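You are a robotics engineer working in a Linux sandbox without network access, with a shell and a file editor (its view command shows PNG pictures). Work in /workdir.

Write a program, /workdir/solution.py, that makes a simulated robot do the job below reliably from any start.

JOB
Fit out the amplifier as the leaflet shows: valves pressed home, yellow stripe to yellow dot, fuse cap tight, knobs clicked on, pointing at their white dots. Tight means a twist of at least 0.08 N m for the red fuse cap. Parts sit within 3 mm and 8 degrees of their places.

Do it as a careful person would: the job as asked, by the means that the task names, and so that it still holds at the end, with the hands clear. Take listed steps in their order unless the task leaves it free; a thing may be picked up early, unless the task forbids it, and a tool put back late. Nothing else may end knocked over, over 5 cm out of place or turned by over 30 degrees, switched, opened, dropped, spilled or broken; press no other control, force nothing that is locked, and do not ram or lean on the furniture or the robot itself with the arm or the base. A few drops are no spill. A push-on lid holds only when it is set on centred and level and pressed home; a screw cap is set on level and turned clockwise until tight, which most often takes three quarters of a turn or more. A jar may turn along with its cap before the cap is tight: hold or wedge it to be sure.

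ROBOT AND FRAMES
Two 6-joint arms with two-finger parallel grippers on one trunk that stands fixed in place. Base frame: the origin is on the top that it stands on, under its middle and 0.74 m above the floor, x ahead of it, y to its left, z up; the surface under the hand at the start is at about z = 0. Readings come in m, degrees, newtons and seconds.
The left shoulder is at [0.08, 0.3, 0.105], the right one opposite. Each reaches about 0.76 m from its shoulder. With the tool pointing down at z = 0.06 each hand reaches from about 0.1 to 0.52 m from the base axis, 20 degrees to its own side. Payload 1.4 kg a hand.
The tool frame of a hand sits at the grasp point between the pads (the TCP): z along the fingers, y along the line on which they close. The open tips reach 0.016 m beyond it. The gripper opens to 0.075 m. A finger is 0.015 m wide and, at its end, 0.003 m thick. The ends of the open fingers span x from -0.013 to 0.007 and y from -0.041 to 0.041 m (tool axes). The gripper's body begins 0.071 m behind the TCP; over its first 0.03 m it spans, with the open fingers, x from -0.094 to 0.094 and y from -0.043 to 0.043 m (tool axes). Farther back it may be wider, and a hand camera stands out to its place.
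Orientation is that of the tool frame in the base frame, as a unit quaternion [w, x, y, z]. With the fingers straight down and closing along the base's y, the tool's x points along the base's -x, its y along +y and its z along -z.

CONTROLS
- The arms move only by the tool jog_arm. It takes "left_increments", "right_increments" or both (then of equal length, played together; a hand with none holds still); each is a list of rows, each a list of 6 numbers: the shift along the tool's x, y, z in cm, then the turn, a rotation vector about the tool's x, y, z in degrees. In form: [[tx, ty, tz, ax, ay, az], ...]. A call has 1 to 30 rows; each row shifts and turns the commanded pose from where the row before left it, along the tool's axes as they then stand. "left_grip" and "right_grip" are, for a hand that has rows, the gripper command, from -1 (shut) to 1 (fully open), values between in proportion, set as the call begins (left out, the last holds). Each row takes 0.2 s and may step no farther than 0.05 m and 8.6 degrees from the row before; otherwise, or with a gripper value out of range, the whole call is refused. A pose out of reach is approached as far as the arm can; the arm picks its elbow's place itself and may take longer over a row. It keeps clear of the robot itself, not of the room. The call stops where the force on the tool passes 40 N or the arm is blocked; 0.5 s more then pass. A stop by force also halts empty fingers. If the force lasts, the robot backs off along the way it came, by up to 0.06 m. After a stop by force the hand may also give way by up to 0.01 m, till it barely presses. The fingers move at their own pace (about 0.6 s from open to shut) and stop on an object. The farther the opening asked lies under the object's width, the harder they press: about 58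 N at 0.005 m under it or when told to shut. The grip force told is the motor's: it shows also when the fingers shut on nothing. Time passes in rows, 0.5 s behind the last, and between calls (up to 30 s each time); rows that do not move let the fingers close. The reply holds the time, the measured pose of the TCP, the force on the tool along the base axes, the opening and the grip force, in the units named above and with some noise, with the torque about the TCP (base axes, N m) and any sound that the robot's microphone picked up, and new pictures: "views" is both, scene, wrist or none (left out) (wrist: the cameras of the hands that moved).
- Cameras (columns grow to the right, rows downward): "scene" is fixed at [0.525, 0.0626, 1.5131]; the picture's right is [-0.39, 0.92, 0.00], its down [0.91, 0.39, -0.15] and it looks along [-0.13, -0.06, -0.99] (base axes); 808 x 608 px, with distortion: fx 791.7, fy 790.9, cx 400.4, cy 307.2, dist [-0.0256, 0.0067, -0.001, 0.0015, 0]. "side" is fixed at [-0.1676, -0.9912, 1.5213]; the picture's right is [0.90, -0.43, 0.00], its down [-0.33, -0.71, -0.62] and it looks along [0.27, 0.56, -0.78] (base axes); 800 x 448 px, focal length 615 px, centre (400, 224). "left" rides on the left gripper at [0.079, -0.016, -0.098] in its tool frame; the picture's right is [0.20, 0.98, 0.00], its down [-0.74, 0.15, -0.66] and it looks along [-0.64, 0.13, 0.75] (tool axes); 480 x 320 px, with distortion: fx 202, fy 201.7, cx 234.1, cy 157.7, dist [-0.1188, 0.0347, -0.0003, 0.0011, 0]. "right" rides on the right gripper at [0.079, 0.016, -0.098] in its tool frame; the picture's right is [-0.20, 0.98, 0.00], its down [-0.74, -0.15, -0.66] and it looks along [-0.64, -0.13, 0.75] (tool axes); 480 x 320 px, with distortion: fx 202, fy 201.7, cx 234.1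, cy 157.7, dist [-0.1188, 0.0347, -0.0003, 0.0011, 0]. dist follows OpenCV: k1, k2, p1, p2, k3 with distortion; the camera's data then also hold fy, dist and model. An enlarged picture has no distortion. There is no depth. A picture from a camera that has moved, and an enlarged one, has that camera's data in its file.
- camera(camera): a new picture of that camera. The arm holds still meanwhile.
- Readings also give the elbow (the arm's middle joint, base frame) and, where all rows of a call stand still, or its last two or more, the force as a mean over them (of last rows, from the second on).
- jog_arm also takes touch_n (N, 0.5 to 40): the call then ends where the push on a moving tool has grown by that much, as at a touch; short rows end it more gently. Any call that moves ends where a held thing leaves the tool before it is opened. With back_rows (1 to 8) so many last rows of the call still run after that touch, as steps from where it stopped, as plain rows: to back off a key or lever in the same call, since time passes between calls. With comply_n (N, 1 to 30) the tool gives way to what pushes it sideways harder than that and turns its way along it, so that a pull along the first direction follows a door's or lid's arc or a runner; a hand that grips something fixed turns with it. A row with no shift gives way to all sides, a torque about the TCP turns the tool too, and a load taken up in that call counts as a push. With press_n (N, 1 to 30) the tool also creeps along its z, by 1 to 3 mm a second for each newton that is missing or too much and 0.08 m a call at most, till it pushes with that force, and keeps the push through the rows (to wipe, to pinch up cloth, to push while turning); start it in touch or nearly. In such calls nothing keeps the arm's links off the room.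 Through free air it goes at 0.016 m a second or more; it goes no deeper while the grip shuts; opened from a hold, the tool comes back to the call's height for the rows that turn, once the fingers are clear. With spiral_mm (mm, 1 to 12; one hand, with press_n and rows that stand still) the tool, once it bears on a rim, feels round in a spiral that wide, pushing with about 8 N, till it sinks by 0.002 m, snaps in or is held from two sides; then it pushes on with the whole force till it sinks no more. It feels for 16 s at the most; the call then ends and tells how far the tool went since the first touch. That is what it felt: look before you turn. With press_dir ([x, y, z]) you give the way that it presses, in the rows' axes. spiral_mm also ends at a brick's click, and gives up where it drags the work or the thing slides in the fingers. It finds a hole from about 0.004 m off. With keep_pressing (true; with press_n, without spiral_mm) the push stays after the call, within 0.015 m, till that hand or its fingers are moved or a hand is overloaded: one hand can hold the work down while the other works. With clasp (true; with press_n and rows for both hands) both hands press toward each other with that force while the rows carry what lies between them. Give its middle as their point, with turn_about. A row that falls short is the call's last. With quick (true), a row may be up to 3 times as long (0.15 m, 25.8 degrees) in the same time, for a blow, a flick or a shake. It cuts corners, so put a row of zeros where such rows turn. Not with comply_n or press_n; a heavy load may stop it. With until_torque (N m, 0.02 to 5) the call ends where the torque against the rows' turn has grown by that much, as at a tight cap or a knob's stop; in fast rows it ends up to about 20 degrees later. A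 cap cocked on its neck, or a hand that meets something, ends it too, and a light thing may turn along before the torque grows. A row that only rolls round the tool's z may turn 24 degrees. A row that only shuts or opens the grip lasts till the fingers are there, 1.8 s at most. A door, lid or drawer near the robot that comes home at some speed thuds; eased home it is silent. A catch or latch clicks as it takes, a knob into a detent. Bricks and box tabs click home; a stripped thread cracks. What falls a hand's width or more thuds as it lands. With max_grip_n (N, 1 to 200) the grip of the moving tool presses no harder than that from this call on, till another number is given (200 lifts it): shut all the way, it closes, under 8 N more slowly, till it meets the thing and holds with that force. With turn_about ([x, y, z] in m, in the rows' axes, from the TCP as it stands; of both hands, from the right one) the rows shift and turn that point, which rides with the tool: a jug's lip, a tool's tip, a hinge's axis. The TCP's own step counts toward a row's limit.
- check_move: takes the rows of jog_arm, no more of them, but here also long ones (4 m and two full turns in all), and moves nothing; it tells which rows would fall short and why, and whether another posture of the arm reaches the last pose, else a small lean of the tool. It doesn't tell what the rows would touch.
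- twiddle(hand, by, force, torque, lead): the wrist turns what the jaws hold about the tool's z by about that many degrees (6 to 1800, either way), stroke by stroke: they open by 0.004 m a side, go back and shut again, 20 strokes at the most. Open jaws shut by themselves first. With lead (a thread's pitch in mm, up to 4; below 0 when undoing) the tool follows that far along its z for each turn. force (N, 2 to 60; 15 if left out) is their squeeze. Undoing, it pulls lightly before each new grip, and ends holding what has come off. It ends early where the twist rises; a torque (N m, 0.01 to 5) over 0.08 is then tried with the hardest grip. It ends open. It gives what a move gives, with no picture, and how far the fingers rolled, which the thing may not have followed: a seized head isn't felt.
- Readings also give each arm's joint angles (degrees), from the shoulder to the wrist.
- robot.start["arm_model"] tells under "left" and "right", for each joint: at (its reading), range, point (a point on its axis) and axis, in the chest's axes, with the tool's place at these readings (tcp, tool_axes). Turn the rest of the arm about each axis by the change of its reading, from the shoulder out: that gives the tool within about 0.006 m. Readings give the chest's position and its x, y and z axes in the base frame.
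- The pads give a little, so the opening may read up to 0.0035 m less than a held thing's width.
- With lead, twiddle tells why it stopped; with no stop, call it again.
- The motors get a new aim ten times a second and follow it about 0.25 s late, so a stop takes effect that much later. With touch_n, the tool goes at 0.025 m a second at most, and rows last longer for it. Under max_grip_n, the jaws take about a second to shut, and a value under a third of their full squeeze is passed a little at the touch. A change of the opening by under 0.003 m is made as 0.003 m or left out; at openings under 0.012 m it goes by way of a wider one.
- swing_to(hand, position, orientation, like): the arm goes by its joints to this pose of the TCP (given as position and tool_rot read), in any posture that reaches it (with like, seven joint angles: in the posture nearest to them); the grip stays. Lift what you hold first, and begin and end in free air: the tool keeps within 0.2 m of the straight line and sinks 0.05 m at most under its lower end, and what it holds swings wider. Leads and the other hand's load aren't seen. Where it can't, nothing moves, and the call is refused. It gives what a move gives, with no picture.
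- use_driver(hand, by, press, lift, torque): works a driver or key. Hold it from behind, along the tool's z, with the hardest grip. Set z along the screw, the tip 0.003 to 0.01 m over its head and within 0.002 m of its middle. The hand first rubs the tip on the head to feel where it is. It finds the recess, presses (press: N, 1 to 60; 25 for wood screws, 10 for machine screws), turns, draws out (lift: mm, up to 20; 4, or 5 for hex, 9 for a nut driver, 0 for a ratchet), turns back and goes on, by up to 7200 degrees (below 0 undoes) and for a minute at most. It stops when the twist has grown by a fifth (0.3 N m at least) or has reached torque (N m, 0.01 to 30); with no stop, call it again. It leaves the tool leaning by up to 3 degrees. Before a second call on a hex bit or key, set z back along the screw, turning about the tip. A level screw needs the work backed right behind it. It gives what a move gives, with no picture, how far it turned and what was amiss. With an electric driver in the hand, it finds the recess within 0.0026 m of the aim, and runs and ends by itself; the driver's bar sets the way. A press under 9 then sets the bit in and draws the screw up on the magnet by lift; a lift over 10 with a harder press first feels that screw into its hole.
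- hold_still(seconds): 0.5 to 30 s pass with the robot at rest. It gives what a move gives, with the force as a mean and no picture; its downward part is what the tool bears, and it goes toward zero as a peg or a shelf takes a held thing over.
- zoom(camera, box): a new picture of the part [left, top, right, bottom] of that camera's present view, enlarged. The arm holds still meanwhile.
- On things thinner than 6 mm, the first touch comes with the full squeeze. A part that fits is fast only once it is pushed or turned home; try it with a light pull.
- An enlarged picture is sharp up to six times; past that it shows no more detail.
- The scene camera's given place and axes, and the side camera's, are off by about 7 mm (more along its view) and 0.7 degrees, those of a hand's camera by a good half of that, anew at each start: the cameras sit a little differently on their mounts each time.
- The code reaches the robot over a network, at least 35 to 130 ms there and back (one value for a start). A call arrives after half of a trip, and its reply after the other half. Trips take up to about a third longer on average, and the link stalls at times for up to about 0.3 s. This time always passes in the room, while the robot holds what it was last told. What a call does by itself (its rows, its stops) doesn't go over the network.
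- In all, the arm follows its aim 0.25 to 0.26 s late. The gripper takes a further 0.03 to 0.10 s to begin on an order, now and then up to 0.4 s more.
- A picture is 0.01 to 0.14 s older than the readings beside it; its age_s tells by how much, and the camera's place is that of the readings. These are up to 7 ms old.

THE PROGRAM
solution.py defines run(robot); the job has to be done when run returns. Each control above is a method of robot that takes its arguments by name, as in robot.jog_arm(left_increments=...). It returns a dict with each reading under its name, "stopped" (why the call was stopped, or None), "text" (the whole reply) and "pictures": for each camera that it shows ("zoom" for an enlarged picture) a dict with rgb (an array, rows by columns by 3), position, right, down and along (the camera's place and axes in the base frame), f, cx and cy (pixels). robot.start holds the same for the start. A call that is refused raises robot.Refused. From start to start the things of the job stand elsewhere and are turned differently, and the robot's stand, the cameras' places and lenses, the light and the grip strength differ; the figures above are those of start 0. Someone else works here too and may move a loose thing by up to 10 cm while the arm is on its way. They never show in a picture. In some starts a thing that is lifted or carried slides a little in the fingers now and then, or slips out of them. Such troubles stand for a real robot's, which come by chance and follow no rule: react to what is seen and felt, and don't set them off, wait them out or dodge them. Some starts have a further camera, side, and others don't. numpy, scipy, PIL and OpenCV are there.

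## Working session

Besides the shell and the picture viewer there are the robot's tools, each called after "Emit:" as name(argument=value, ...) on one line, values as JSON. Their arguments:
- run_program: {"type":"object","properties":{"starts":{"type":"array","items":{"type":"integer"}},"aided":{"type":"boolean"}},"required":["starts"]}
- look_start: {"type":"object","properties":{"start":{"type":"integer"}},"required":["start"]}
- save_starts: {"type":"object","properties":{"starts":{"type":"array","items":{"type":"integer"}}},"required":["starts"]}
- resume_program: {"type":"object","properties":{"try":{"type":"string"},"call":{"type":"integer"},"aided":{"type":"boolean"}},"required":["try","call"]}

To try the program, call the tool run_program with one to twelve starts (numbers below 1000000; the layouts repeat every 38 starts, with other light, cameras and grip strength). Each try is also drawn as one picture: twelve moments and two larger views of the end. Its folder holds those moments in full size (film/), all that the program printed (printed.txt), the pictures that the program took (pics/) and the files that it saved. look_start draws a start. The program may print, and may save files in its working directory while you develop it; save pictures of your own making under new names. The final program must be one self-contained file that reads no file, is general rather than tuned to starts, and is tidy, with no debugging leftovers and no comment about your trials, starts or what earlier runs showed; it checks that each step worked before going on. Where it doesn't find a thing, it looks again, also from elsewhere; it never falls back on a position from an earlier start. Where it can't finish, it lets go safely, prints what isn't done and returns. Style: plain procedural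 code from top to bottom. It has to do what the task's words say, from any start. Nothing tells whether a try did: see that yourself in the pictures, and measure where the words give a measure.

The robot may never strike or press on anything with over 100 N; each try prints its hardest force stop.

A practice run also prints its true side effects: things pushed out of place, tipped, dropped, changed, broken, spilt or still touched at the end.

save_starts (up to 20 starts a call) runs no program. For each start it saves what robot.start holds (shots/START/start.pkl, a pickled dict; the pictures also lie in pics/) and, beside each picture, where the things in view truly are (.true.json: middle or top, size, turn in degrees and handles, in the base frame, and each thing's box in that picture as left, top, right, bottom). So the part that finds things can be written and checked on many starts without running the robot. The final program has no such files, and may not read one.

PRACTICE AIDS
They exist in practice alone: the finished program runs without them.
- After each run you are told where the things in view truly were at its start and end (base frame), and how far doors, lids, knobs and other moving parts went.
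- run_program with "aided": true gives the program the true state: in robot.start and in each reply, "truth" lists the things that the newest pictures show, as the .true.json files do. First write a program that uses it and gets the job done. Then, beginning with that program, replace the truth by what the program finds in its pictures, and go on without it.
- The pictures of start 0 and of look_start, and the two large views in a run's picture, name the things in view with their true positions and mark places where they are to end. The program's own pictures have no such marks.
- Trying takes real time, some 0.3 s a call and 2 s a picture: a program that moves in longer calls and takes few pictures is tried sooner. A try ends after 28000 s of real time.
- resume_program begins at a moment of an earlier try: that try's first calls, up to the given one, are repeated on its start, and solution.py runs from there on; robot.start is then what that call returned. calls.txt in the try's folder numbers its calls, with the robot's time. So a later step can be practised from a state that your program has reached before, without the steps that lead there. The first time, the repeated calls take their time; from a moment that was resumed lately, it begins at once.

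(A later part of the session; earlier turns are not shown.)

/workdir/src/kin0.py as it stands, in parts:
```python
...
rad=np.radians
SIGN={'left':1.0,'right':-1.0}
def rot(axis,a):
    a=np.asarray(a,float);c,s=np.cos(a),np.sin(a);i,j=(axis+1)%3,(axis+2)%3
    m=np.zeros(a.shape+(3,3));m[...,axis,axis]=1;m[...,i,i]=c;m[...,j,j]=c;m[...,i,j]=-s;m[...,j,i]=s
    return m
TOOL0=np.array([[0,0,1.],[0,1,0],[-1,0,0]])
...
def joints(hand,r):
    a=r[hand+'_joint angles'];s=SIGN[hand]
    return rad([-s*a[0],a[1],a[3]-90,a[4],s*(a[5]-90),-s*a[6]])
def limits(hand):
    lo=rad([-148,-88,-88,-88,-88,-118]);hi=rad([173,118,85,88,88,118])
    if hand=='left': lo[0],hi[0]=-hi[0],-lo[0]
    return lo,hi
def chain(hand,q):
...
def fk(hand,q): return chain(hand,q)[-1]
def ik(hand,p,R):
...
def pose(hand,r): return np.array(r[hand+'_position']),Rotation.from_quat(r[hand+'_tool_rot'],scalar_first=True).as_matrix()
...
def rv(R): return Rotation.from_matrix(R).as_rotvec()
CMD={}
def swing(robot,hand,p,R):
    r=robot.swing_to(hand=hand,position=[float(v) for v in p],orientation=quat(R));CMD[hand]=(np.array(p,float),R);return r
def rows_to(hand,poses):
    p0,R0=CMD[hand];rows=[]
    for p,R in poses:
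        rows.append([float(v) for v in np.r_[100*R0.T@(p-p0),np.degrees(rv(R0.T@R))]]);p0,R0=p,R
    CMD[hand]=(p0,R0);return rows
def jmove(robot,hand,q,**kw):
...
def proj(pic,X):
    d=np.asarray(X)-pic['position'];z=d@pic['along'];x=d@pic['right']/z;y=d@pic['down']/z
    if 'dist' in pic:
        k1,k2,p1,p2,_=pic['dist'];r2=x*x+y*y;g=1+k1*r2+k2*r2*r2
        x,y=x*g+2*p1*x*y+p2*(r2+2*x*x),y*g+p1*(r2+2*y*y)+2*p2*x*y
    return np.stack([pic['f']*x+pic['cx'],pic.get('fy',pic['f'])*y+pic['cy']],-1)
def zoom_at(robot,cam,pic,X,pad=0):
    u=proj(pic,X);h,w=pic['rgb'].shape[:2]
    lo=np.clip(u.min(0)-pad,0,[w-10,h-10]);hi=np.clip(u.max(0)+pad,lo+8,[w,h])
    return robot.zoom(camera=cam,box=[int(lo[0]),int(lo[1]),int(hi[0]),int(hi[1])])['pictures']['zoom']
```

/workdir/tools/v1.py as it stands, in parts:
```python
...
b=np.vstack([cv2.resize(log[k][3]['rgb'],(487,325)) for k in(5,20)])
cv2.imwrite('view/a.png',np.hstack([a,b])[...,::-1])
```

Emit:
run_program(starts=[0])

```text
start 0: the program ran to its end; ended at 161 s after 162 calls; force stops 0; side effects: none; picture: runs/006_start0/film.png
truly, at the start (base frame, m): amplifier chassis middle [0.406, 0.035, 0.052], turned -90.0 degrees; screening can middle [0.338, -0.37, 0.04], turned -59.0 degrees; screening can middle [0.409, -0.247, 0.04], turned -169.0 degrees; cartridge fuse middle [0.335, -0.277, 0.02], turned -96.0 degrees; tall valve middle [0.28, 0.439, 0.015], turned -173.0 degrees; tall valve middle [0.36, 0.269, 0.057], turned -90.0 degrees; tall valve middle [0.513, 0.287, 0.015], turned -21.0 degrees; tall valve middle [0.449, 0.411, 0.015], turned -91.0 degrees; fat valve middle [0.612, 0.208, 0.023], turned 152.0 degrees; short valve middle [0.165, 0.198, 0.016], turned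 -12.0 degrees; short valve middle [0.341, -0.217, 0.041], turned -96.0 degrees; red fuse cap middle [0.238, -0.312, 0.013], turned -86.0 degrees; cream knob middle [0.251, -0.034, 0.009], turned -177.0 degrees; cream knob middle [0.206, -0.143, 0.009], turned -41.0 degrees; cream knob middle [0.202, -0.194, 0.009], turned 161.0 degrees; large valve block middle [0.36, 0.302, 0.009], turned -90.0 degrees
truly, at the end (base frame, m): amplifier chassis middle [0.406, 0.035, 0.052], turned -90.0 degrees; screening can middle [0.338, -0.37, 0.04], turned -59.0 degrees; screening can middle [0.409, -0.247, 0.04], turned -169.0 degrees; tall valve middle [0.28, 0.439, 0.015], turned -173.0 degrees; tall valve middle [0.36, 0.269, 0.057], turned -90.0 degrees; tall valve middle [0.513, 0.287, 0.015], turned -21.0 degrees; tall valve middle [0.449, 0.411, 0.015], turned -91.0 degrees; fat valve middle [0.612, 0.208, 0.023], turned 152.0 degrees; short valve middle [0.165, 0.198, 0.016], turned -12.0 degrees; short valve middle [0.341, -0.217, 0.041], turned -96.0 degrees; red fuse cap middle [0.238, -0.312, 0.013], turned -86.0 degrees; cream knob middle [0.251, -0.034, 0.009], turned -177.0 degrees; cream knob middle [0.206, -0.143, 0.009], turned -41.0 degrees; cream knob middle [0.202, -0.194, 0.009], turned 161.0 degrees; large valve block middle [0.36, 0.302, 0.009], turned -90.0 degrees; white f key middle [0.39, 0.516, 0.011], turned -90.0 degrees
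iter [-3.49 -0.49 -0.15] 0.22 | [ 1.11 -0.99  1.75] 0.26 | [ 1.51 -0.29  0.35] 0.26 | [-0.59  0.51 -3.55] 0.42 | [-0.09 -0.09  0.95] 0.12 | [0.01 0.01 0.95] 0.12
iter [ 0.01 -0.33  0.4 ] 0.38 | [-0.29 -0.23 -0.2 ] 0.35 | [-0.99  0.27 -0.1 ] 0.24 | [ 0.11 -0.23  0.7 ] 0.24 | [ 0.91 -1.23 -0.8 ] 0.06 | [ 0.31  0.47 -2.3 ] 0.24
iter [-0.98 -2.89 -2.39] 0.46 | [ 0.02  1.51 -1.19] 0.13 | [ 0.02  1.21 -0.39] 0.11 | [0.42 0.31 1.81] 0.35 | [ 0.32 -0.79  1.71] 0.35 | [-0.68 -0.09  0.91] 0.27
dither [-2.05 -0.95 -0.09] 0.17 | [-1.35 -0.85 -3.59] 0.23 | [0.05 0.45 3.21] 0.08 | [-0.25 -0.35 -0.39] 0.40 | [0.05 1.25 0.51] 0.25 | [-0.25 -0.75  0.21] 0.31
dither [ 0.36 -2.1   1.78] 0.16 | [-1.14 -0.1   0.28] 0.28 | [-0.54 -0.1  -0.42] 0.33 | [-0.04 -0.1   0.58] 0.36 | [-1.24 -0.5   0.48] 0.15 | [ 0.56  0.2  -0.32] 0.05
dither [-2.2  -0.39  2.14] 0.36 | [-2.1  -0.59  0.34] 0.29 | [-0.   -0.89 -0.36] 0.26 | [ 1.1   0.91 -0.06] 0.22 | [-0.1   0.31  0.04] 0.24 | [-0.2  -0.09  0.24] 0.22
0 [-0.27 -0.27 -0.27 -0.27 -0.17 -0.17 -0.17 -0.27 -0.07  0.03  0.03  0.03  0.03  0.03  0.03  0.03]
1 [-0.37 -0.57 -0.57 -0.57 -0.27 -0.27 -0.57 -0.27 -0.17 -0.37 -0.07  0.13  0.03  0.23  0.13  0.33]
2 [0.07 0.47 0.27 0.47 0.57 0.67 0.37 0.57 0.27 0.47 0.17 0.37 0.27 0.47 0.67 0.67]
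3 [-0.4 -0.2 -0.4 -0.1 -0.3 -0.3 -0.   0.2  0.5  0.3  0.3  0.5  0.1  0.4  0.6  0.6]
4 [-0.  -0.  -0.2 -0.2 -0.4 -0.2 -0.5 -0.3 -0.   0.1 -0.1  0.2  0.4  0.2  0.3  0.3]
5 [-0.14 -0.34 -0.54 -0.34 -0.14 -0.34 -0.14  0.06  0.16 -0.14  0.16 -0.14 -0.04 -0.14  0.06  0.16]
```

```bash
cd /workdir; head -c 1500 runs/006*/printed.txt; cat > tools/v2.py <<'E'
import sys;sys.path.insert(0,'src')
from kin0 import *
log=pickle.load(open('runs/006_start0/log.pkl','rb'))
out=[]
for k,(r,pic,side,w) in enumerate(log):
    p,R=pose('left',r);S=2500
    a,b=np.meshgrid(np.arange(-.27,.03,1/S),np.arange(-.125,.125,1/S))
    X=np.stack([0*a-.03,b,a],-1) if k<2 else np.stack([b-.02,0*a,a],-1)
    m=proj(pic,X@R.T+p).astype(np.float32);im=cv2.remap(pic['rgb'],m[...,0],m[...,1],cv2.INTER_CUBIC)
    im=(255*(im/255)**.6).astype(np.uint8)
    for v in range(-260,30,20):
        cv2.line(im,(int((v+270)*2.5),0),(int((v+270)*2.5),700),(0,255,0) if v%100==0 else (0,150,150),1);cv2.putText(im,str(v),(int((v+270)*2.5)-15,12),0,.4,(255,0,0))
    for v in range(-120,130,20):
        cv2.line(im,(0,int((v+125)*2.5)),(800,int((v+125)*2.5)),(0,150,150),1);cv2.putText(im,str(v-(20 if k>1 else 0)),(0,int((v+125)*2.5)),0,.4,(255,0,0))
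    out.append(im)
cv2.imwrite('view/a.png',np.vstack([np.hstack(out[:2]),np.hstack(out[2:])])[...,::-1])
E
python3 tools/v2.py
```

```text
iter [-3.49 -0.49 -0.15] 0.22 | [ 1.11 -0.99  1.75] 0.26 | [ 1.51 -0.29  0.35] 0.26 | [-0.59  0.51 -3.55] 0.42 | [-0.09 -0.09  0.95] 0.12 | [0.01 0.01 0.95] 0.12
iter [ 0.01 -0.33  0.4 ] 0.38 | [-0.29 -0.23 -0.2 ] 0.35 | [-0.99  0.27 -0.1 ] 0.24 | [ 0.11 -0.23  0.7 ] 0.24 | [ 0.91 -1.23 -0.8 ] 0.06 | [ 0.31  0.47 -2.3 ] 0.24
iter [-0.98 -2.89 -2.39] 0.46 | [ 0.02  1.51 -1.19] 0.13 | [ 0.02  1.21 -0.39] 0.11 | [0.42 0.31 1.81] 0.35 | [ 0.32 -0.79  1.71] 0.35 | [-0.68 -0.09  0.91] 0.27
dither [-2.05 -0.95 -0.09] 0.17 | [-1.35 -0.85 -3.59] 0.23 | [0.05 0.45 3.21] 0.08 | [-0.25 -0.35 -0.39] 0.40 | [0.05 1.25 0.51] 0.25 | [-0.25 -0.75  0.21] 0.31
dither [ 0.36 -2.1   1.78] 0.16 | [-1.14 -0.1   0.28] 0.28 | [-0.54 -0.1  -0.42] 0.33 | [-0.04 -0.1   0.58] 0.36 | [-1.24 -0.5   0.48] 0.15 | [ 0.56  0.2  -0.32] 0.05
dither [-2.2  -0.39  2.14] 0.36 | [-2.1  -0.59  0.34] 0.29 | [-0.   -0.89 -0.36] 0.26 | [ 1.1   0.91 -0.06] 0.22 | [-0.1   0.31  0.04] 0.24 | [-0.2  -0.09  0.24] 0.22
0 [-0.27 -0.27 -0.27 -0.27 -0.17 -0.17 -0.17 -0.27 -0.07  0.03  0.03  0.03  0.03  0.03  0.03  0.03]
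1 [-0.37 -0.57 -0.57 -0.57 -0.27 -0.27 -0.57 -0.27 -0.17 -0.37 -0.07  0.13  0.03  0.23  0.13  0.33]
2 [0.07 0.47 0.27 0.47 0.57 0.67 0.37 0.57 0.27 0.47 0.17 0.37 0.27 0.47 0.67 0.67]
3 [-0.4 -0.2 -0.4 -0.1 -0.3 -0.3 -0.   0.2  0.5  0.3  0.3  0.5  0.1  0.4  0.6  0.6]
4 [-0.  -0.  -0.2 -0.2 -0.4 -0.2 -0.5 -0.3 -0.   0.1 -0.1  0.2  0.4  0.2  0.3  0.3]
5 [-0.14 -0.34 -0.54 -0.34 -0.14 -0.34 -0.14  0.06  0.16 -0.14  
```

View /workdir/view/a.png

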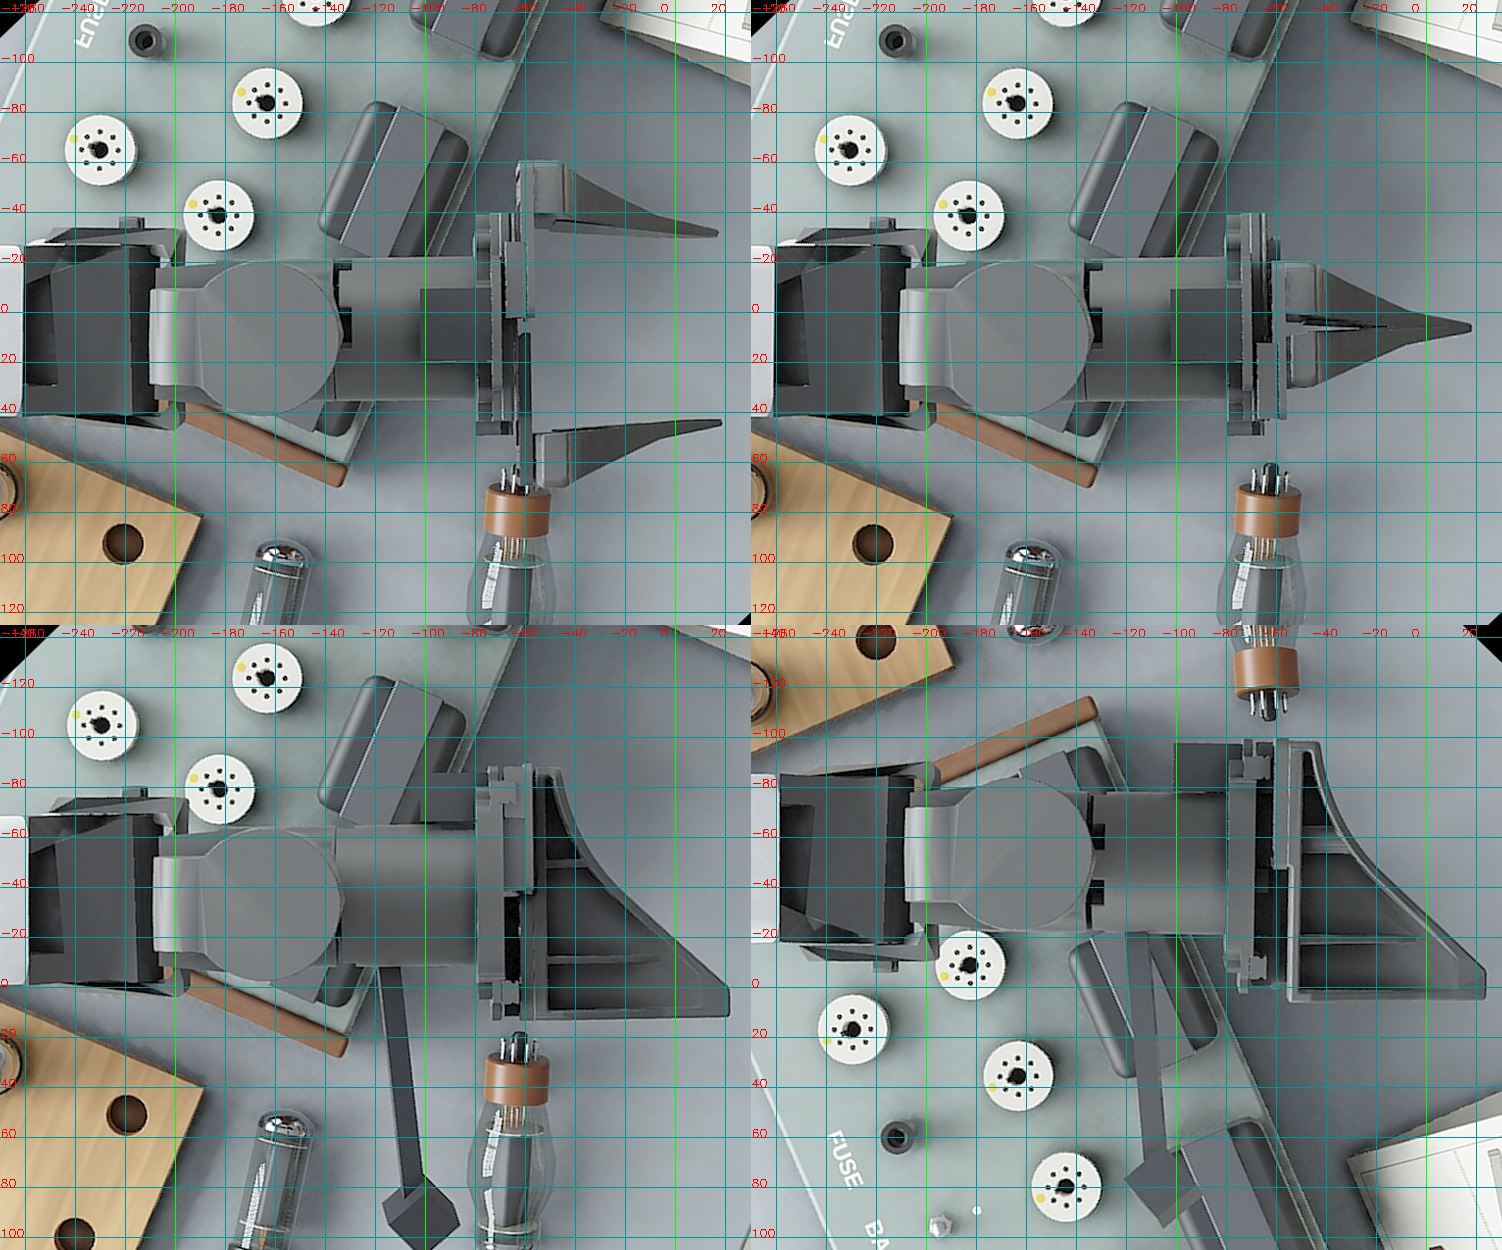

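```bash
cd /workdir
cat > src/e3.py <<'E'
def run(robot):
    s=robot.start;log=[]
    for g in SIGN: r=swing(robot,g,*fk(g,rad([0,-30,0,60,0,0])))
    rng=np.random.default_rng(0)
    T=[('left',[.28,.439,.015],.06,.2,0),('left',[.165,.198,.016],.045,.2,0),('left',[.36,.269,.05],.06,.2,55),('left',[.348,.039,.05],.015,.17,50),('left',[.348,.095,.05],.022,.17,45),
       ('right',[.348,-.009,.05],.015,.15,55),('right',[.348,-.05,.05],.015,.15,0),('right',[.238,-.312,.013],.02,.17,55),('right',[.206,-.143,.009],.02,.17,50),('right',[.338,-.37,.04],.05,.2,55),('right',[.335,-.277,.02],.02,.17,50),('right',[.341,-.217,.04],.04,.2,55)]
    for h,ctr,rr,dist,tilt in T:
        ctr=np.array(ctr)
        pic=s['pictures'][h];p0,R0=pose(h,s);cp=R0.T@(pic['position']-p0);cR=R0.T@np.stack([pic['right'],pic['down'],pic['along']],1)
        lo,hi=limits(h);q=rng.uniform(lo+.08,hi-.08,(400000,6));q[:,0]=np.arctan2(ctr[1]-.3*SIGN[h],ctr[0]-.06)+rng.uniform(-.6,.6,len(q));q[:,3]=abs(q[:,3])
        ch=chain(h,q);P,R=ch[-1];C=P+R@cp;d=np.einsum('nji,nj->ni',R@cR,ctr-C);v=C-ctr;n=np.linalg.norm(v,axis=1)
        ok=(P[:,2]>.15)&(C[:,2]>.14)&(ch[4][0][:,2]>.2)&(ch[3][0][:,2]>.2)&(d[:,2]>0)&(abs(d[:,0]/d[:,2])<.7)&(d[:,1]/d[:,2]<-.1)&(d[:,1]/d[:,2]>-.5)&((P[:,0]<.45)|(h=='left'))&(C[:,0]>.15)
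        c=abs(n-dist)/.03+abs(np.degrees(np.arccos(v[:,2]/n))-tilt)/8;k=np.argmin(np.where(ok,c,99));print(c[k])
        jmove(robot,h,np.r_[q[k,0],rad([-10,-10,60,0,0])]);jmove(robot,h,q[k]);pic=robot.camera(camera=h)['pictures'][h]
        log.append((h,pic,zoom_at(robot,h,pic,ctr+np.array([[a,b,c] for a in(-1,1) for b in(-1,1) for c in(-1,1)])*rr*.6,8)))
        jmove(robot,h,np.r_[q[k,0],rad([-10,-10,60,0,0])])
        if ctr[1]==.095:jmove(robot,h,rad([50,-30,0,60,0,0]))
    sc=s['pictures']['scene']
    for c in([.612,.208,.02],[.28,.439,.015],[.165,.198,.016],[.513,.287,.015],[.4,.3,.018]):
        log.append(('scene',sc,zoom_at(robot,'scene',sc,np.array([c]),48)))
    pickle.dump(log,open('log.pkl','wb'))
E
cat src/kin0.py src/e3.py > solution.py
```

```text
(no output)
```

Emit:
run_program(starts=[0])

```text
start 0: the program ran to its end; ended at 99 s after 68 calls; force stops 0; side effects: none; picture: runs/007_start0/film.png
truly, at the start (base frame, m): amplifier chassis middle [0.406, 0.035, 0.052], turned -90.0 degrees; screening can middle [0.338, -0.37, 0.04], turned -59.0 degrees; screening can middle [0.409, -0.247, 0.04], turned -169.0 degrees; cartridge fuse middle [0.335, -0.277, 0.02], turned -96.0 degrees; tall valve middle [0.28, 0.439, 0.015], turned -173.0 degrees; tall valve middle [0.36, 0.269, 0.057], turned -90.0 degrees; tall valve middle [0.513, 0.287, 0.015], turned -21.0 degrees; tall valve middle [0.449, 0.411, 0.015], turned -91.0 degrees; fat valve middle [0.612, 0.208, 0.023], turned 152.0 degrees; short valve middle [0.165, 0.198, 0.016], turned -12.0 degrees; short valve middle [0.341, -0.217, 0.041], turned -96.0 degrees; red fuse cap middle [0.238, -0.312, 0.013], turned -86.0 degrees; cream knob middle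 [0.251, -0.034, 0.009], turned -177.0 degrees; cream knob middle [0.206, -0.143, 0.009], turned -41.0 degrees; cream knob middle [0.202, -0.194, 0.009], turned 161.0 degrees; large valve block middle [0.36, 0.302, 0.009], turned -90.0 degrees
truly, at the end (base frame, m): amplifier chassis middle [0.406, 0.035, 0.052], turned -90.0 degrees; screening can middle [0.338, -0.37, 0.04], turned -59.0 degrees; screening can middle [0.409, -0.247, 0.04], turned -169.0 degrees; tall valve middle [0.28, 0.439, 0.015], turned -173.0 degrees; tall valve middle [0.36, 0.269, 0.057], turned -90.0 degrees; tall valve middle [0.513, 0.287, 0.015], turned -21.0 degrees; tall valve middle [0.449, 0.411, 0.015], turned -91.0 degrees; fat valve middle [0.612, 0.208, 0.023], turned 152.0 degrees; short valve middle [0.165, 0.198, 0.016], turned -12.0 degrees; short valve middle [0.341, -0.217, 0.041], turned -96.0 degrees; red fuse cap middle [0.238, -0.312, 0.013], turned -86.0 degrees; cream knob middle [0.251, -0.034, 0.009], turned -177.0 degrees; cream knob middle [0.206, -0.143, 0.009], turned -41.0 degrees; cream knob middle [0.202, -0.194, 0.009], turned 161.0 degrees; small valve block middle [0.338, -0.244, 0.009], turned -96.0 degrees; leaflet middle [0.639, -0.27, 0.133], turned -90.0 degrees
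1.7443525890639813
2.5592509039043554
0.14201435974442678
0.5912753029652918
1.102585509063677
1.5152289065080151
2.952210791776144
3.8771349394990606
3.473971451197304
0.352468736982465
1.5181397673894206
0.5220059960113745
```

```bash
cd /workdir; python3 -c "
import pickle,cv2,numpy as np
log=pickle.load(open('runs/007_start0/log.pkl','rb'))
t=[l[2]['rgb'] for l in log[:12]]
cv2.imwrite('view/a.png',np.vstack([np.hstack(t[k:k+4]) for k in(0,4,8)])[...,::-1])
"
```

```text
(no output)
```

View /workdir/view/a.png

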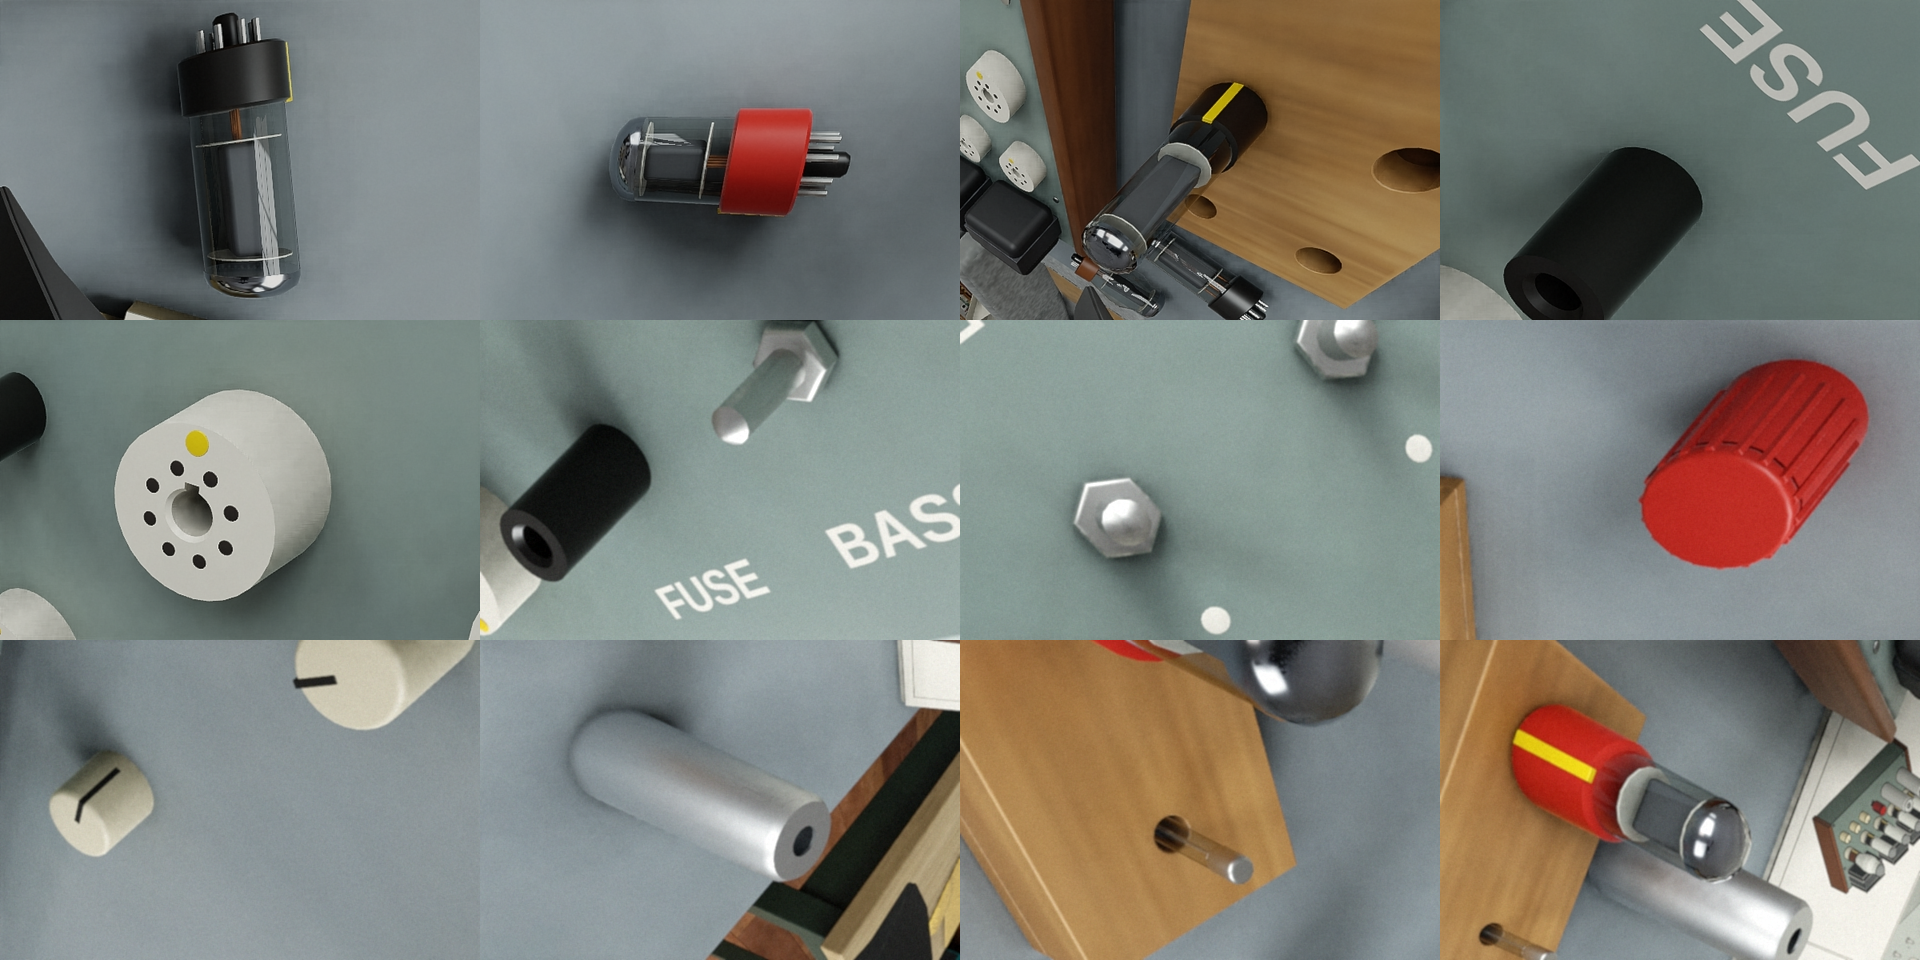

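```bash
cd /workdir; cat > tools/v3.py <<'E'
import sys;sys.path.insert(0,'src')
from kin0 import *
log=pickle.load(open('runs/007_start0/log.pkl','rb'))
out=[]
def grid(im,S,a0,b0,step=10):
    for v in range(-200,200,step):
        x=int((v/1000-a0)*S);y=int((v/1000-b0)*S)
        cv2.line(im,(x,0),(x,12),(0,255,0),1);cv2.putText(im,str(v),(x-10,24),0,.4,(255,255,0))
        cv2.line(im,(0,y),(12,y),(0,255,0),1);cv2.putText(im,str(v),(14,y+4),0,.4,(255,255,0))
        for u in range(-200,200,step):cv2.circle(im,(int((u/1000-a0)*S),y),1,(0,255,0),-1)
for k,(c,yaw) in enumerate((([.612,.208,.02],152),([.28,.439,.015],-173),([.165,.198,.016],-12),([.4,.3,.018],0))):
    pic=log[12+k+(k==3)][2];S=6000
    a,b=np.meshgrid(np.arange(-.075,.075,1/S),np.arange(-.04,.04,1/S))
    X=np.stack([b,a,0*a],-1)@rot(2,rad(yaw)).T+c+np.array([-.002,.005,0])
    m=proj(pic,X).astype(np.float32);im=cv2.remap(pic['rgb'],m[...,0],m[...,1],cv2.INTER_CUBIC)
    im=(255*(im/255)**.7).astype(np.uint8);grid(im,S,-.075,-.04);out.append(im)
cv2.imwrite('view/a.png',np.vstack([np.hstack(out[:2]),np.hstack(out[2:])])[...,::-1])
E
python3 tools/v3.py
```

```text
(no output)
```

View /workdir/view/a.png

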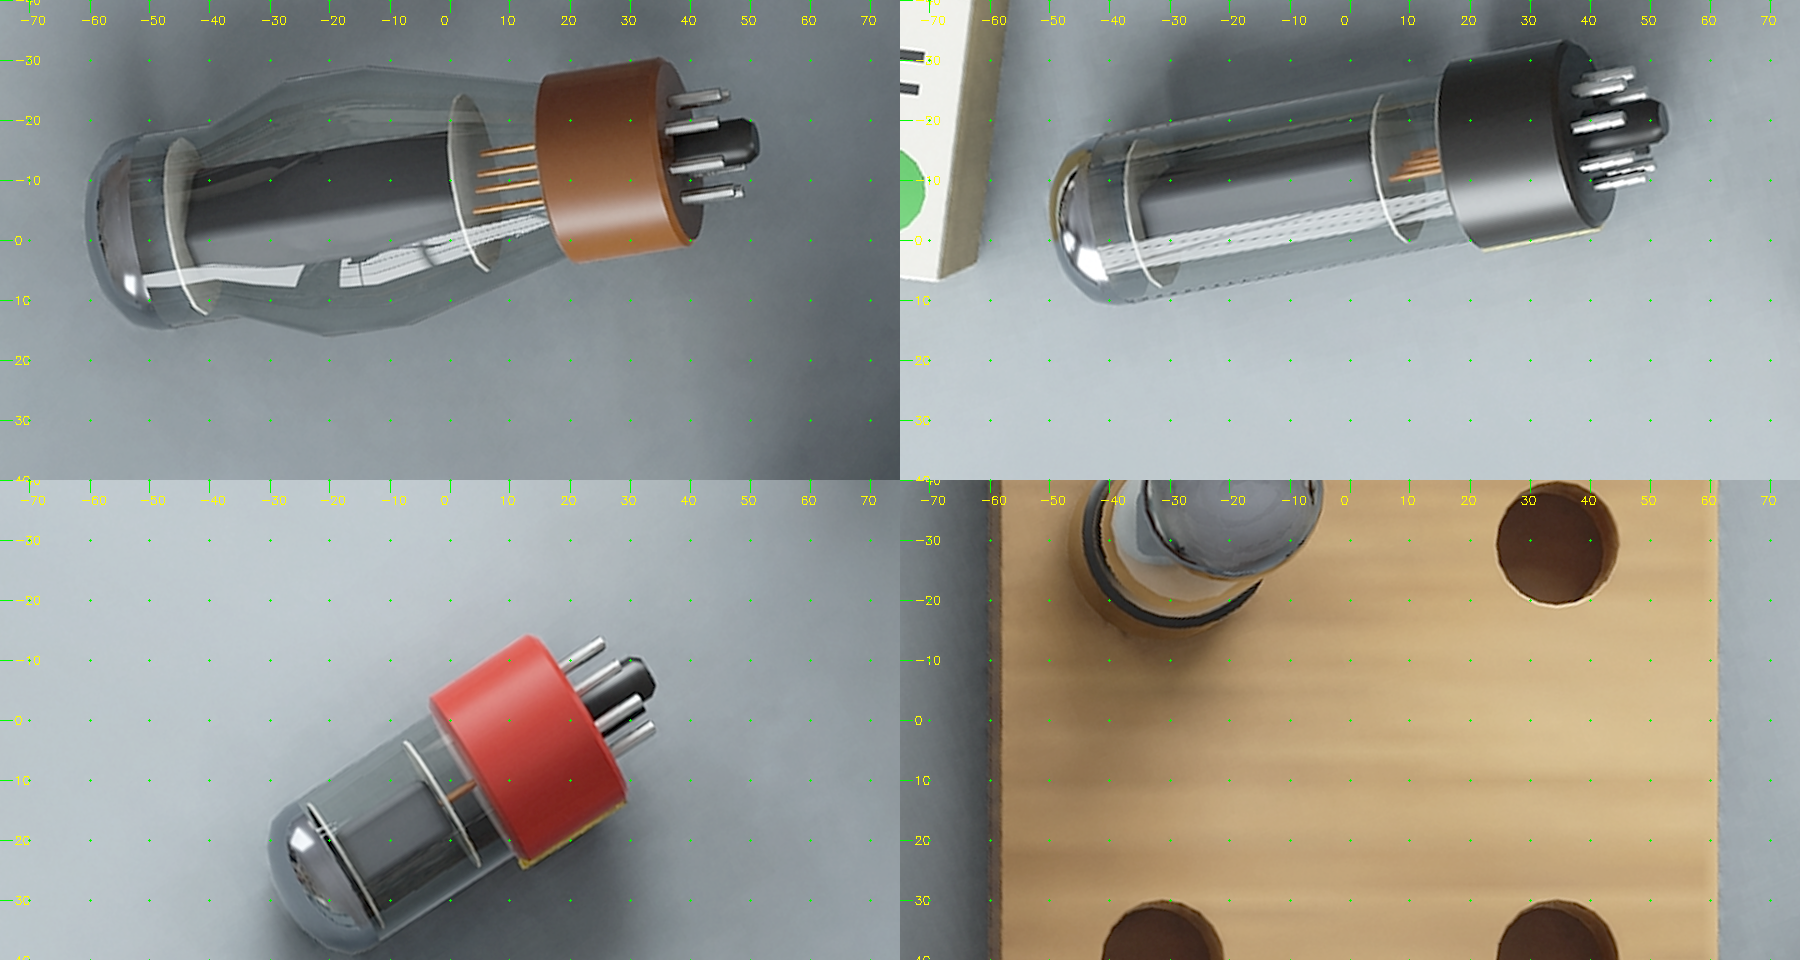

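```bash
cd /workdir
cat > src/e4.py <<'E'
def run(robot):
    np.set_printoptions(precision=1,suppress=True,linewidth=170)
    h='left';log=[]
    r=swing(robot,h,*fk(h,rad([0,-30,0,60,0,0])))
    def show(tag,r):
        p,R=pose(h,r);qc=ik(h,*CMD[h])[0];log.append((tag,r,CMD[h]))
        print(tag,'p',(p-P)*1000,'r',np.degrees(rv(R@R0.T)),'dq',np.degrees(qc-joints(h,r)),'F',np.array(r[h+'_force']),r['stopped'] or '',[l for l in r['text'].split('\n') if not l.startswith(('left_','right_','chest','t:','left joints'))])
    P=np.array([.30,.12,.018])+[-.045,-.03,0];R0=rot(2,rad(-35))@rot(1,rad(70))@TOOL0
    up=lambda d:(P+[0,0,d],R0)
    jmove(robot,h,ik(h,*up(.15))[0],left_grip=-1);r=jmove(robot,h,ik(h,*up(.03))[0]);show('hover',r)
    for d in np.arange(.01,-.05,-.006):
        r=robot.jog_arm(left_increments=rows_to(h,[up(d)]*3));show('%.0f'%(d*1000),r)
        if r['stopped'] or r[h+'_force'][2]>28:break
    r=robot.jog_arm(left_increments=rows_to(h,[up(0),up(.03)]));show('up',r)
    r=robot.jog_arm(left_increments=rows_to(h,[up(.03-.005*k) for k in range(1,12)]),touch_n=5);show('touch',r)
    r=robot.jog_arm(left_increments=[[0]*6]*3);show('zero',r)
    CMD[h]=pose(h,r);r=robot.jog_arm(left_increments=rows_to(h,[up(.03)]));show('up',r)
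    r=swing(robot,h,*up(.06));r=robot.jog_arm(left_increments=rows_to(h,[up(.03),up(.01)]));show('hover',r)
    d=[float(v) for v in R0.T@[0,0,-1]]
    for f in(5,15,28):
        r=robot.jog_arm(left_increments=[[0]*6]*10,press_n=f,press_dir=d);show('press%d'%f,r)
        r=robot.jog_arm(left_increments=[[0]*6]*3);show('zero',r)
    CMD[h]=pose(h,r);r=robot.jog_arm(left_increments=rows_to(h,[up(.03)]));show('up',r)
    r=swing(robot,h,*up(.06));r=robot.jog_arm(left_increments=rows_to(h,[up(.03),up(.01)]));show('hover',r)
    r=robot.jog_arm(left_increments=[[0]*6]*10,press_n=20,press_dir=d,spiral_mm=3);show('spiral',r)
    CMD[h]=pose(h,r);r=robot.jog_arm(left_increments=rows_to(h,[up(.03)]));show('up',r)
    pickle.dump(log,open('log.pkl','wb'))
E
cat src/kin0.py src/e4.py > solution.py
```

```text
(no output)
```

Emit:
run_program(starts=[0])

```text
start 0: the program ran to its end; ended at 55 s after 29 calls; force stops 0; side effects: none; picture: runs/008_start0/film.png
truly, at the start (base frame, m): amplifier chassis middle [0.406, 0.035, 0.052], turned -90.0 degrees; screening can middle [0.338, -0.37, 0.04], turned -59.0 degrees; screening can middle [0.409, -0.247, 0.04], turned -169.0 degrees; cartridge fuse middle [0.335, -0.277, 0.02], turned -96.0 degrees; tall valve middle [0.28, 0.439, 0.015], turned -173.0 degrees; tall valve middle [0.36, 0.269, 0.057], turned -90.0 degrees; tall valve middle [0.513, 0.287, 0.015], turned -21.0 degrees; tall valve middle [0.449, 0.411, 0.015], turned -91.0 degrees; fat valve middle [0.612, 0.208, 0.023], turned 152.0 degrees; short valve middle [0.165, 0.198, 0.016], turned -12.0 degrees; short valve middle [0.341, -0.217, 0.041], turned -96.0 degrees; red fuse cap middle [0.238, -0.312, 0.013], turned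 -86.0 degrees; cream knob middle [0.251, -0.034, 0.009], turned -177.0 degrees; cream knob middle [0.206, -0.143, 0.009], turned -41.0 degrees; cream knob middle [0.202, -0.194, 0.009], turned 161.0 degrees; large valve block middle [0.36, 0.302, 0.009], turned -90.0 degrees
truly, at the end (base frame, m): amplifier chassis middle [0.406, 0.035, 0.052], turned -90.0 degrees; screening can middle [0.338, -0.37, 0.04], turned -59.0 degrees; screening can middle [0.409, -0.247, 0.04], turned -169.0 degrees; cartridge fuse middle [0.335, -0.277, 0.02], turned -96.0 degrees; tall valve middle [0.28, 0.439, 0.015], turned -173.0 degrees; tall valve middle [0.36, 0.269, 0.057], turned -90.0 degrees; tall valve middle [0.513, 0.287, 0.015], turned -21.0 degrees; tall valve middle [0.449, 0.411, 0.015], turned -91.0 degrees; fat valve middle [0.612, 0.208, 0.023], turned 152.0 degrees; short valve middle [0.165, 0.198, 0.016], turned -12.0 degrees; short valve middle [0.341, -0.217, 0.041], turned -96.0 degrees; red fuse cap middle [0.238, -0.312, 0.013], turned -86.0 degrees; cream knob middle [0.251, -0.034, 0.009], turned -177.0 degrees; cream knob middle [0.206, -0.143, 0.009], turned -41.0 degrees; cream knob middle [0.202, -0.194, 0.009], turned 161.0 degrees; small valve block middle [0.338, -0.244, 0.009], turned -96.0 degrees
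1]  []
-8 p [0.2 0.2 1. ] r [-0.3 -0.3 -0. ] dq [-0.   1.4  0.8 -1.8 -0.1 -0.1] F [-0.7  1.1  7.3]  []
-14 p [0.2 0.2 0.9] r [-0.3 -0.3 -0. ] dq [-0.   2.1  1.7 -3.2 -0.1 -0.1] F [-3.1  1.9 13.3]  []
-20 p [0.1 0.2 0.6] r [-0.5 -0.5 -0. ] dq [ 0.1  2.9  2.2 -4.5 -0.1  0. ] F [-4.   3.3 18.2]  []
-26 p [-0.2  0.   0.1] r [-0.7 -0.7 -0.1] dq [ 0.1  4.   2.5 -5.6 -0.1  0. ] F [-4.5  3.3 23.9]  []
-32 p [-1.   0.7 -2.8] r [-0.6 -0.6 -0.1] dq [ 0.1  4.6  2.9 -6.7 -0.1  0. ] F [-5.6  5.1 26.9]  []
-38 p [-1.3  0.4 -3.2] r [-0.6 -0.6 -0.1] dq [ 0.2  5.4  3.5 -8.2 -0.1  0. ] F [-8.   7.2 32.8]  []
up p [-2.7  1.6 27.9] r [ 0.3  0.3 -0.2] dq [ 0.2  0.1 -0.6 -0.1 -0.1  0. ] F [-0.3  1.2 -0.9]  []
touch p [-2.   0.6  1.9] r [ 0.1  0.  -0.2] dq [ 0.2  3.5  3.4 -7.1 -0.1  0. ] F [ 0.9 -1.6 -0.3] stopped in row 8 (left hand): the force on the tool changed by as much as was asked; the commanded pose now lies on the row's line, as far along as the tool got ["stopped in row 8 (left hand): the force on the tool changed by as much as was asked; the commanded pose now lies on the row's line, as far along as the tool got"]
zero p [-1.6  0.9  1.8] r [ 0.1  0.  -0.1] dq [ 0.1  3.5  3.4 -7.1 -0.1  0. ] F [ 0.2  0.4 -0.1]  []
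up p [ 0.2 -0.1 28.3] r [ 0.1  0.  -0.1] dq [-0.  -0.2 -0.3  0.5  0.  -0.1] F [ 0.7  0.2 -1. ]  []
hover p [ 0.1 -1.2 11.7] r [-0.1 -0.3 -0.2] dq [ 0.2  0.2  0.2 -0.  -0.1 -0.1] F [ 1.2 -1.4  0.1]  []
press5 p [ 0.1 -0.1  1.3] r [-0.1 -0.1 -0.1] dq [-0.  -0.7 -1.5  2.5  0.  -0.1] F [-0.8  1.3  5.9]  []
zero p [ 0.1 -0.1  1.3] r [-0.1 -0.1 -0.1] dq [-0.  -0.7 -1.5  2.5  0.  -0.1] F [-0.8  0.3  5.4]  []
press15 p [-0.1 -0.3  0.8] r [-0.3 -0.2 -0.2] dq [-0.  -0.7 -1.6  2.7  0.  -0.1] F [-2.   2.3 15.6]  []
zero p [-0.1 -0.3  0.8] r [-0.3 -0.2 -0.2] dq [-0.  -0.7 -1.6  2.7  0.  -0.1] F [-2.7  2.3 15. ]  []
press28 p [-0.6  0.7 -2.4] r [-0.6 -0.5 -0.2] dq [-0.  -0.5 -2.8  4.   0.  -0.2] F [-6.   5.4 26.9]  []
zero p [-0.6  0.7 -2.4] r [-0.6 -0.5 -0.2] dq [-0.  -0.5 -2.8  4.   0.  -0.2] F [-6.2  5.  26.6]  []
up p [-1.5  1.4  1.4] r [ 1.2  1.  -0.1] dq [ 0.1 -3.5 -3.5  5.3 -0.1 -0.1] F [-1.   1.4  1.8]  []
hover p [-0.1 -0.1 12. ] r [-0.2 -0.1  0.1] dq [ 0.1  0.4  0.1 -0.2 -0.1  0.1] F [0.7 0.4 0.7]  []
spiral p [-1.4 -0.3  1.1] r [-0.9 -1.8 -0.8] dq [ 0.6  0.8 -3.4  4.6 -0.7 -0.5] F [-1.   0.3  6. ]  ['the left tool went since the first touch: [-0.0001, -0.0002, 0.0]']
up p [-3.7  5.1 18. ] r [1.  1.5 0.8] dq [-0.4 -1.1 -1.6  1.   0.4  0.4] F [-1.8  1.7  1.2]  []
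```

```bash
cd /workdir; head -c 2300 runs/008*/printed.txt; tail -8 runs/008*/calls.txt
```

```text
hover p [-0.3 -1.1 34.1] r [-0.2 -0.1  0.4] dq [ 0.2  0.2  0.6 -0.8 -0.1  0.5] F [ 0.4 -0.7  0.8]  []
10 p [ 0.  -0.7 12.5] r [ 0.  -0.1  0. ] dq [ 0.1  0.1  0.5 -0.6 -0.1  0. ] F [-0.2 -1.   0.3]  []
4 p [-0.1 -0.6  6.9] r [-0.3 -0.2 -0. ] dq [ 0.1  0.4  0.3 -0.4 -0.1  0. ] F [-0.5 -0.5  0.6]  []
-2 p [0.1 0.1 1.3] r [-0.1 -0.1 -0.1] dq [-0.   0.5  0.3 -0.5 -0.1 -0.1] F [-1.3  0.6  2.1]  []
-8 p [0.2 0.2 1. ] r [-0.3 -0.3 -0. ] dq [-0.   1.4  0.8 -1.8 -0.1 -0.1] F [-0.7  1.1  7.3]  []
-14 p [0.2 0.2 0.9] r [-0.3 -0.3 -0. ] dq [-0.   2.1  1.7 -3.2 -0.1 -0.1] F [-3.1  1.9 13.3]  []
-20 p [0.1 0.2 0.6] r [-0.5 -0.5 -0. ] dq [ 0.1  2.9  2.2 -4.5 -0.1  0. ] F [-4.   3.3 18.2]  []
-26 p [-0.2  0.   0.1] r [-0.7 -0.7 -0.1] dq [ 0.1  4.   2.5 -5.6 -0.1  0. ] F [-4.5  3.3 23.9]  []
-32 p [-1.   0.7 -2.8] r [-0.6 -0.6 -0.1] dq [ 0.1  4.6  2.9 -6.7 -0.1  0. ] F [-5.6  5.1 26.9]  []
-38 p [-1.3  0.4 -3.2] r [-0.6 -0.6 -0.1] dq [ 0.2  5.4  3.5 -8.2 -0.1  0. ] F [-8.   7.2 32.8]  []
up p [-2.7  1.6 27.9] r [ 0.3  0.3 -0.2] dq [ 0.2  0.1 -0.6 -0.1 -0.1  0. ] F [-0.3  1.2 -0.9]  []
touch p [-2.   0.6  1.9] r [ 0.1  0.  -0.2] dq [ 0.2  3.5  3.4 -7.1 -0.1  0. ] F [ 0.9 -1.6 -0.3] stopped in row 8 (left hand): the force on the tool changed by as much as was asked; the commanded pose now lies on the row's line, as far along as the tool got ["stopped in row 8 (left hand): the force on the tool changed by as much as was asked; the commanded pose now lies on the row's line, as far along as the tool got"]
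zero p [-1.6  0.9  1.8] r [ 0.1  0.  -0.1] dq [ 0.1  3.5  3.4 -7.1 -0.1  0. ] F [ 0.2  0.4 -0.1]  []
up p [ 0.2 -0.1 28.3] r [ 0.1  0.  -0.1] dq [-0.  -0.2 -0.3  0.5  0.  -0.1] F [ 0.7  0.2 -1. ]  []
hover p [ 0.1 -1.2 11.7] r [-0.1 -0.3 -0.2] dq [ 0.2  0.2  0.2 -0.  -0.1 -0.1] F [ 1.2 -1.4  0.1]  []
press5 p [ 0.1 -0.1  1.3] r [-0.1 -0.1 -0.1] dq [-0.  -0.7 -1.5  2.5  0.  -0.1] F [-0.8  1.3  5.9]  []
zero p [ 0.1 -0.1  1.3] r [-0.1 -0.1 -0.1] dq [-0.  -0.7 -1.5  2.5  0.  -0.1] F [-0.8  0.3  5.4]  []
press15 p [-0.1 -0.3  0.8] r [-0.3 -0.2 -0.2] dq [-0.  -0.7 -1.6  2.7  0.  -0.1] F [-2.   2.3 15.6]  []
zero p [-0.1 -0.3  0.8] r [-0.3 -0.2 -0.2] dq [-0.  -0.7 -1.6  2.7  0.  -0.1] F [-2.7  2.3 15. ]  []
press28 p [-0.6  0.7 -2.4] r [-0.6 -0.5 -0.2] dq [-0.  -0.5 -2.8  4.   0.  -0.2] 22 29.8 s jog_arm
23 32.4 s jog_arm
24 33.6 s jog_arm
25 34.3 s jog_arm
26 35.2 s swing_to
27 36.2 s jog_arm
28 53.9 s jog_arm
29 54.8 s jog_arm
```

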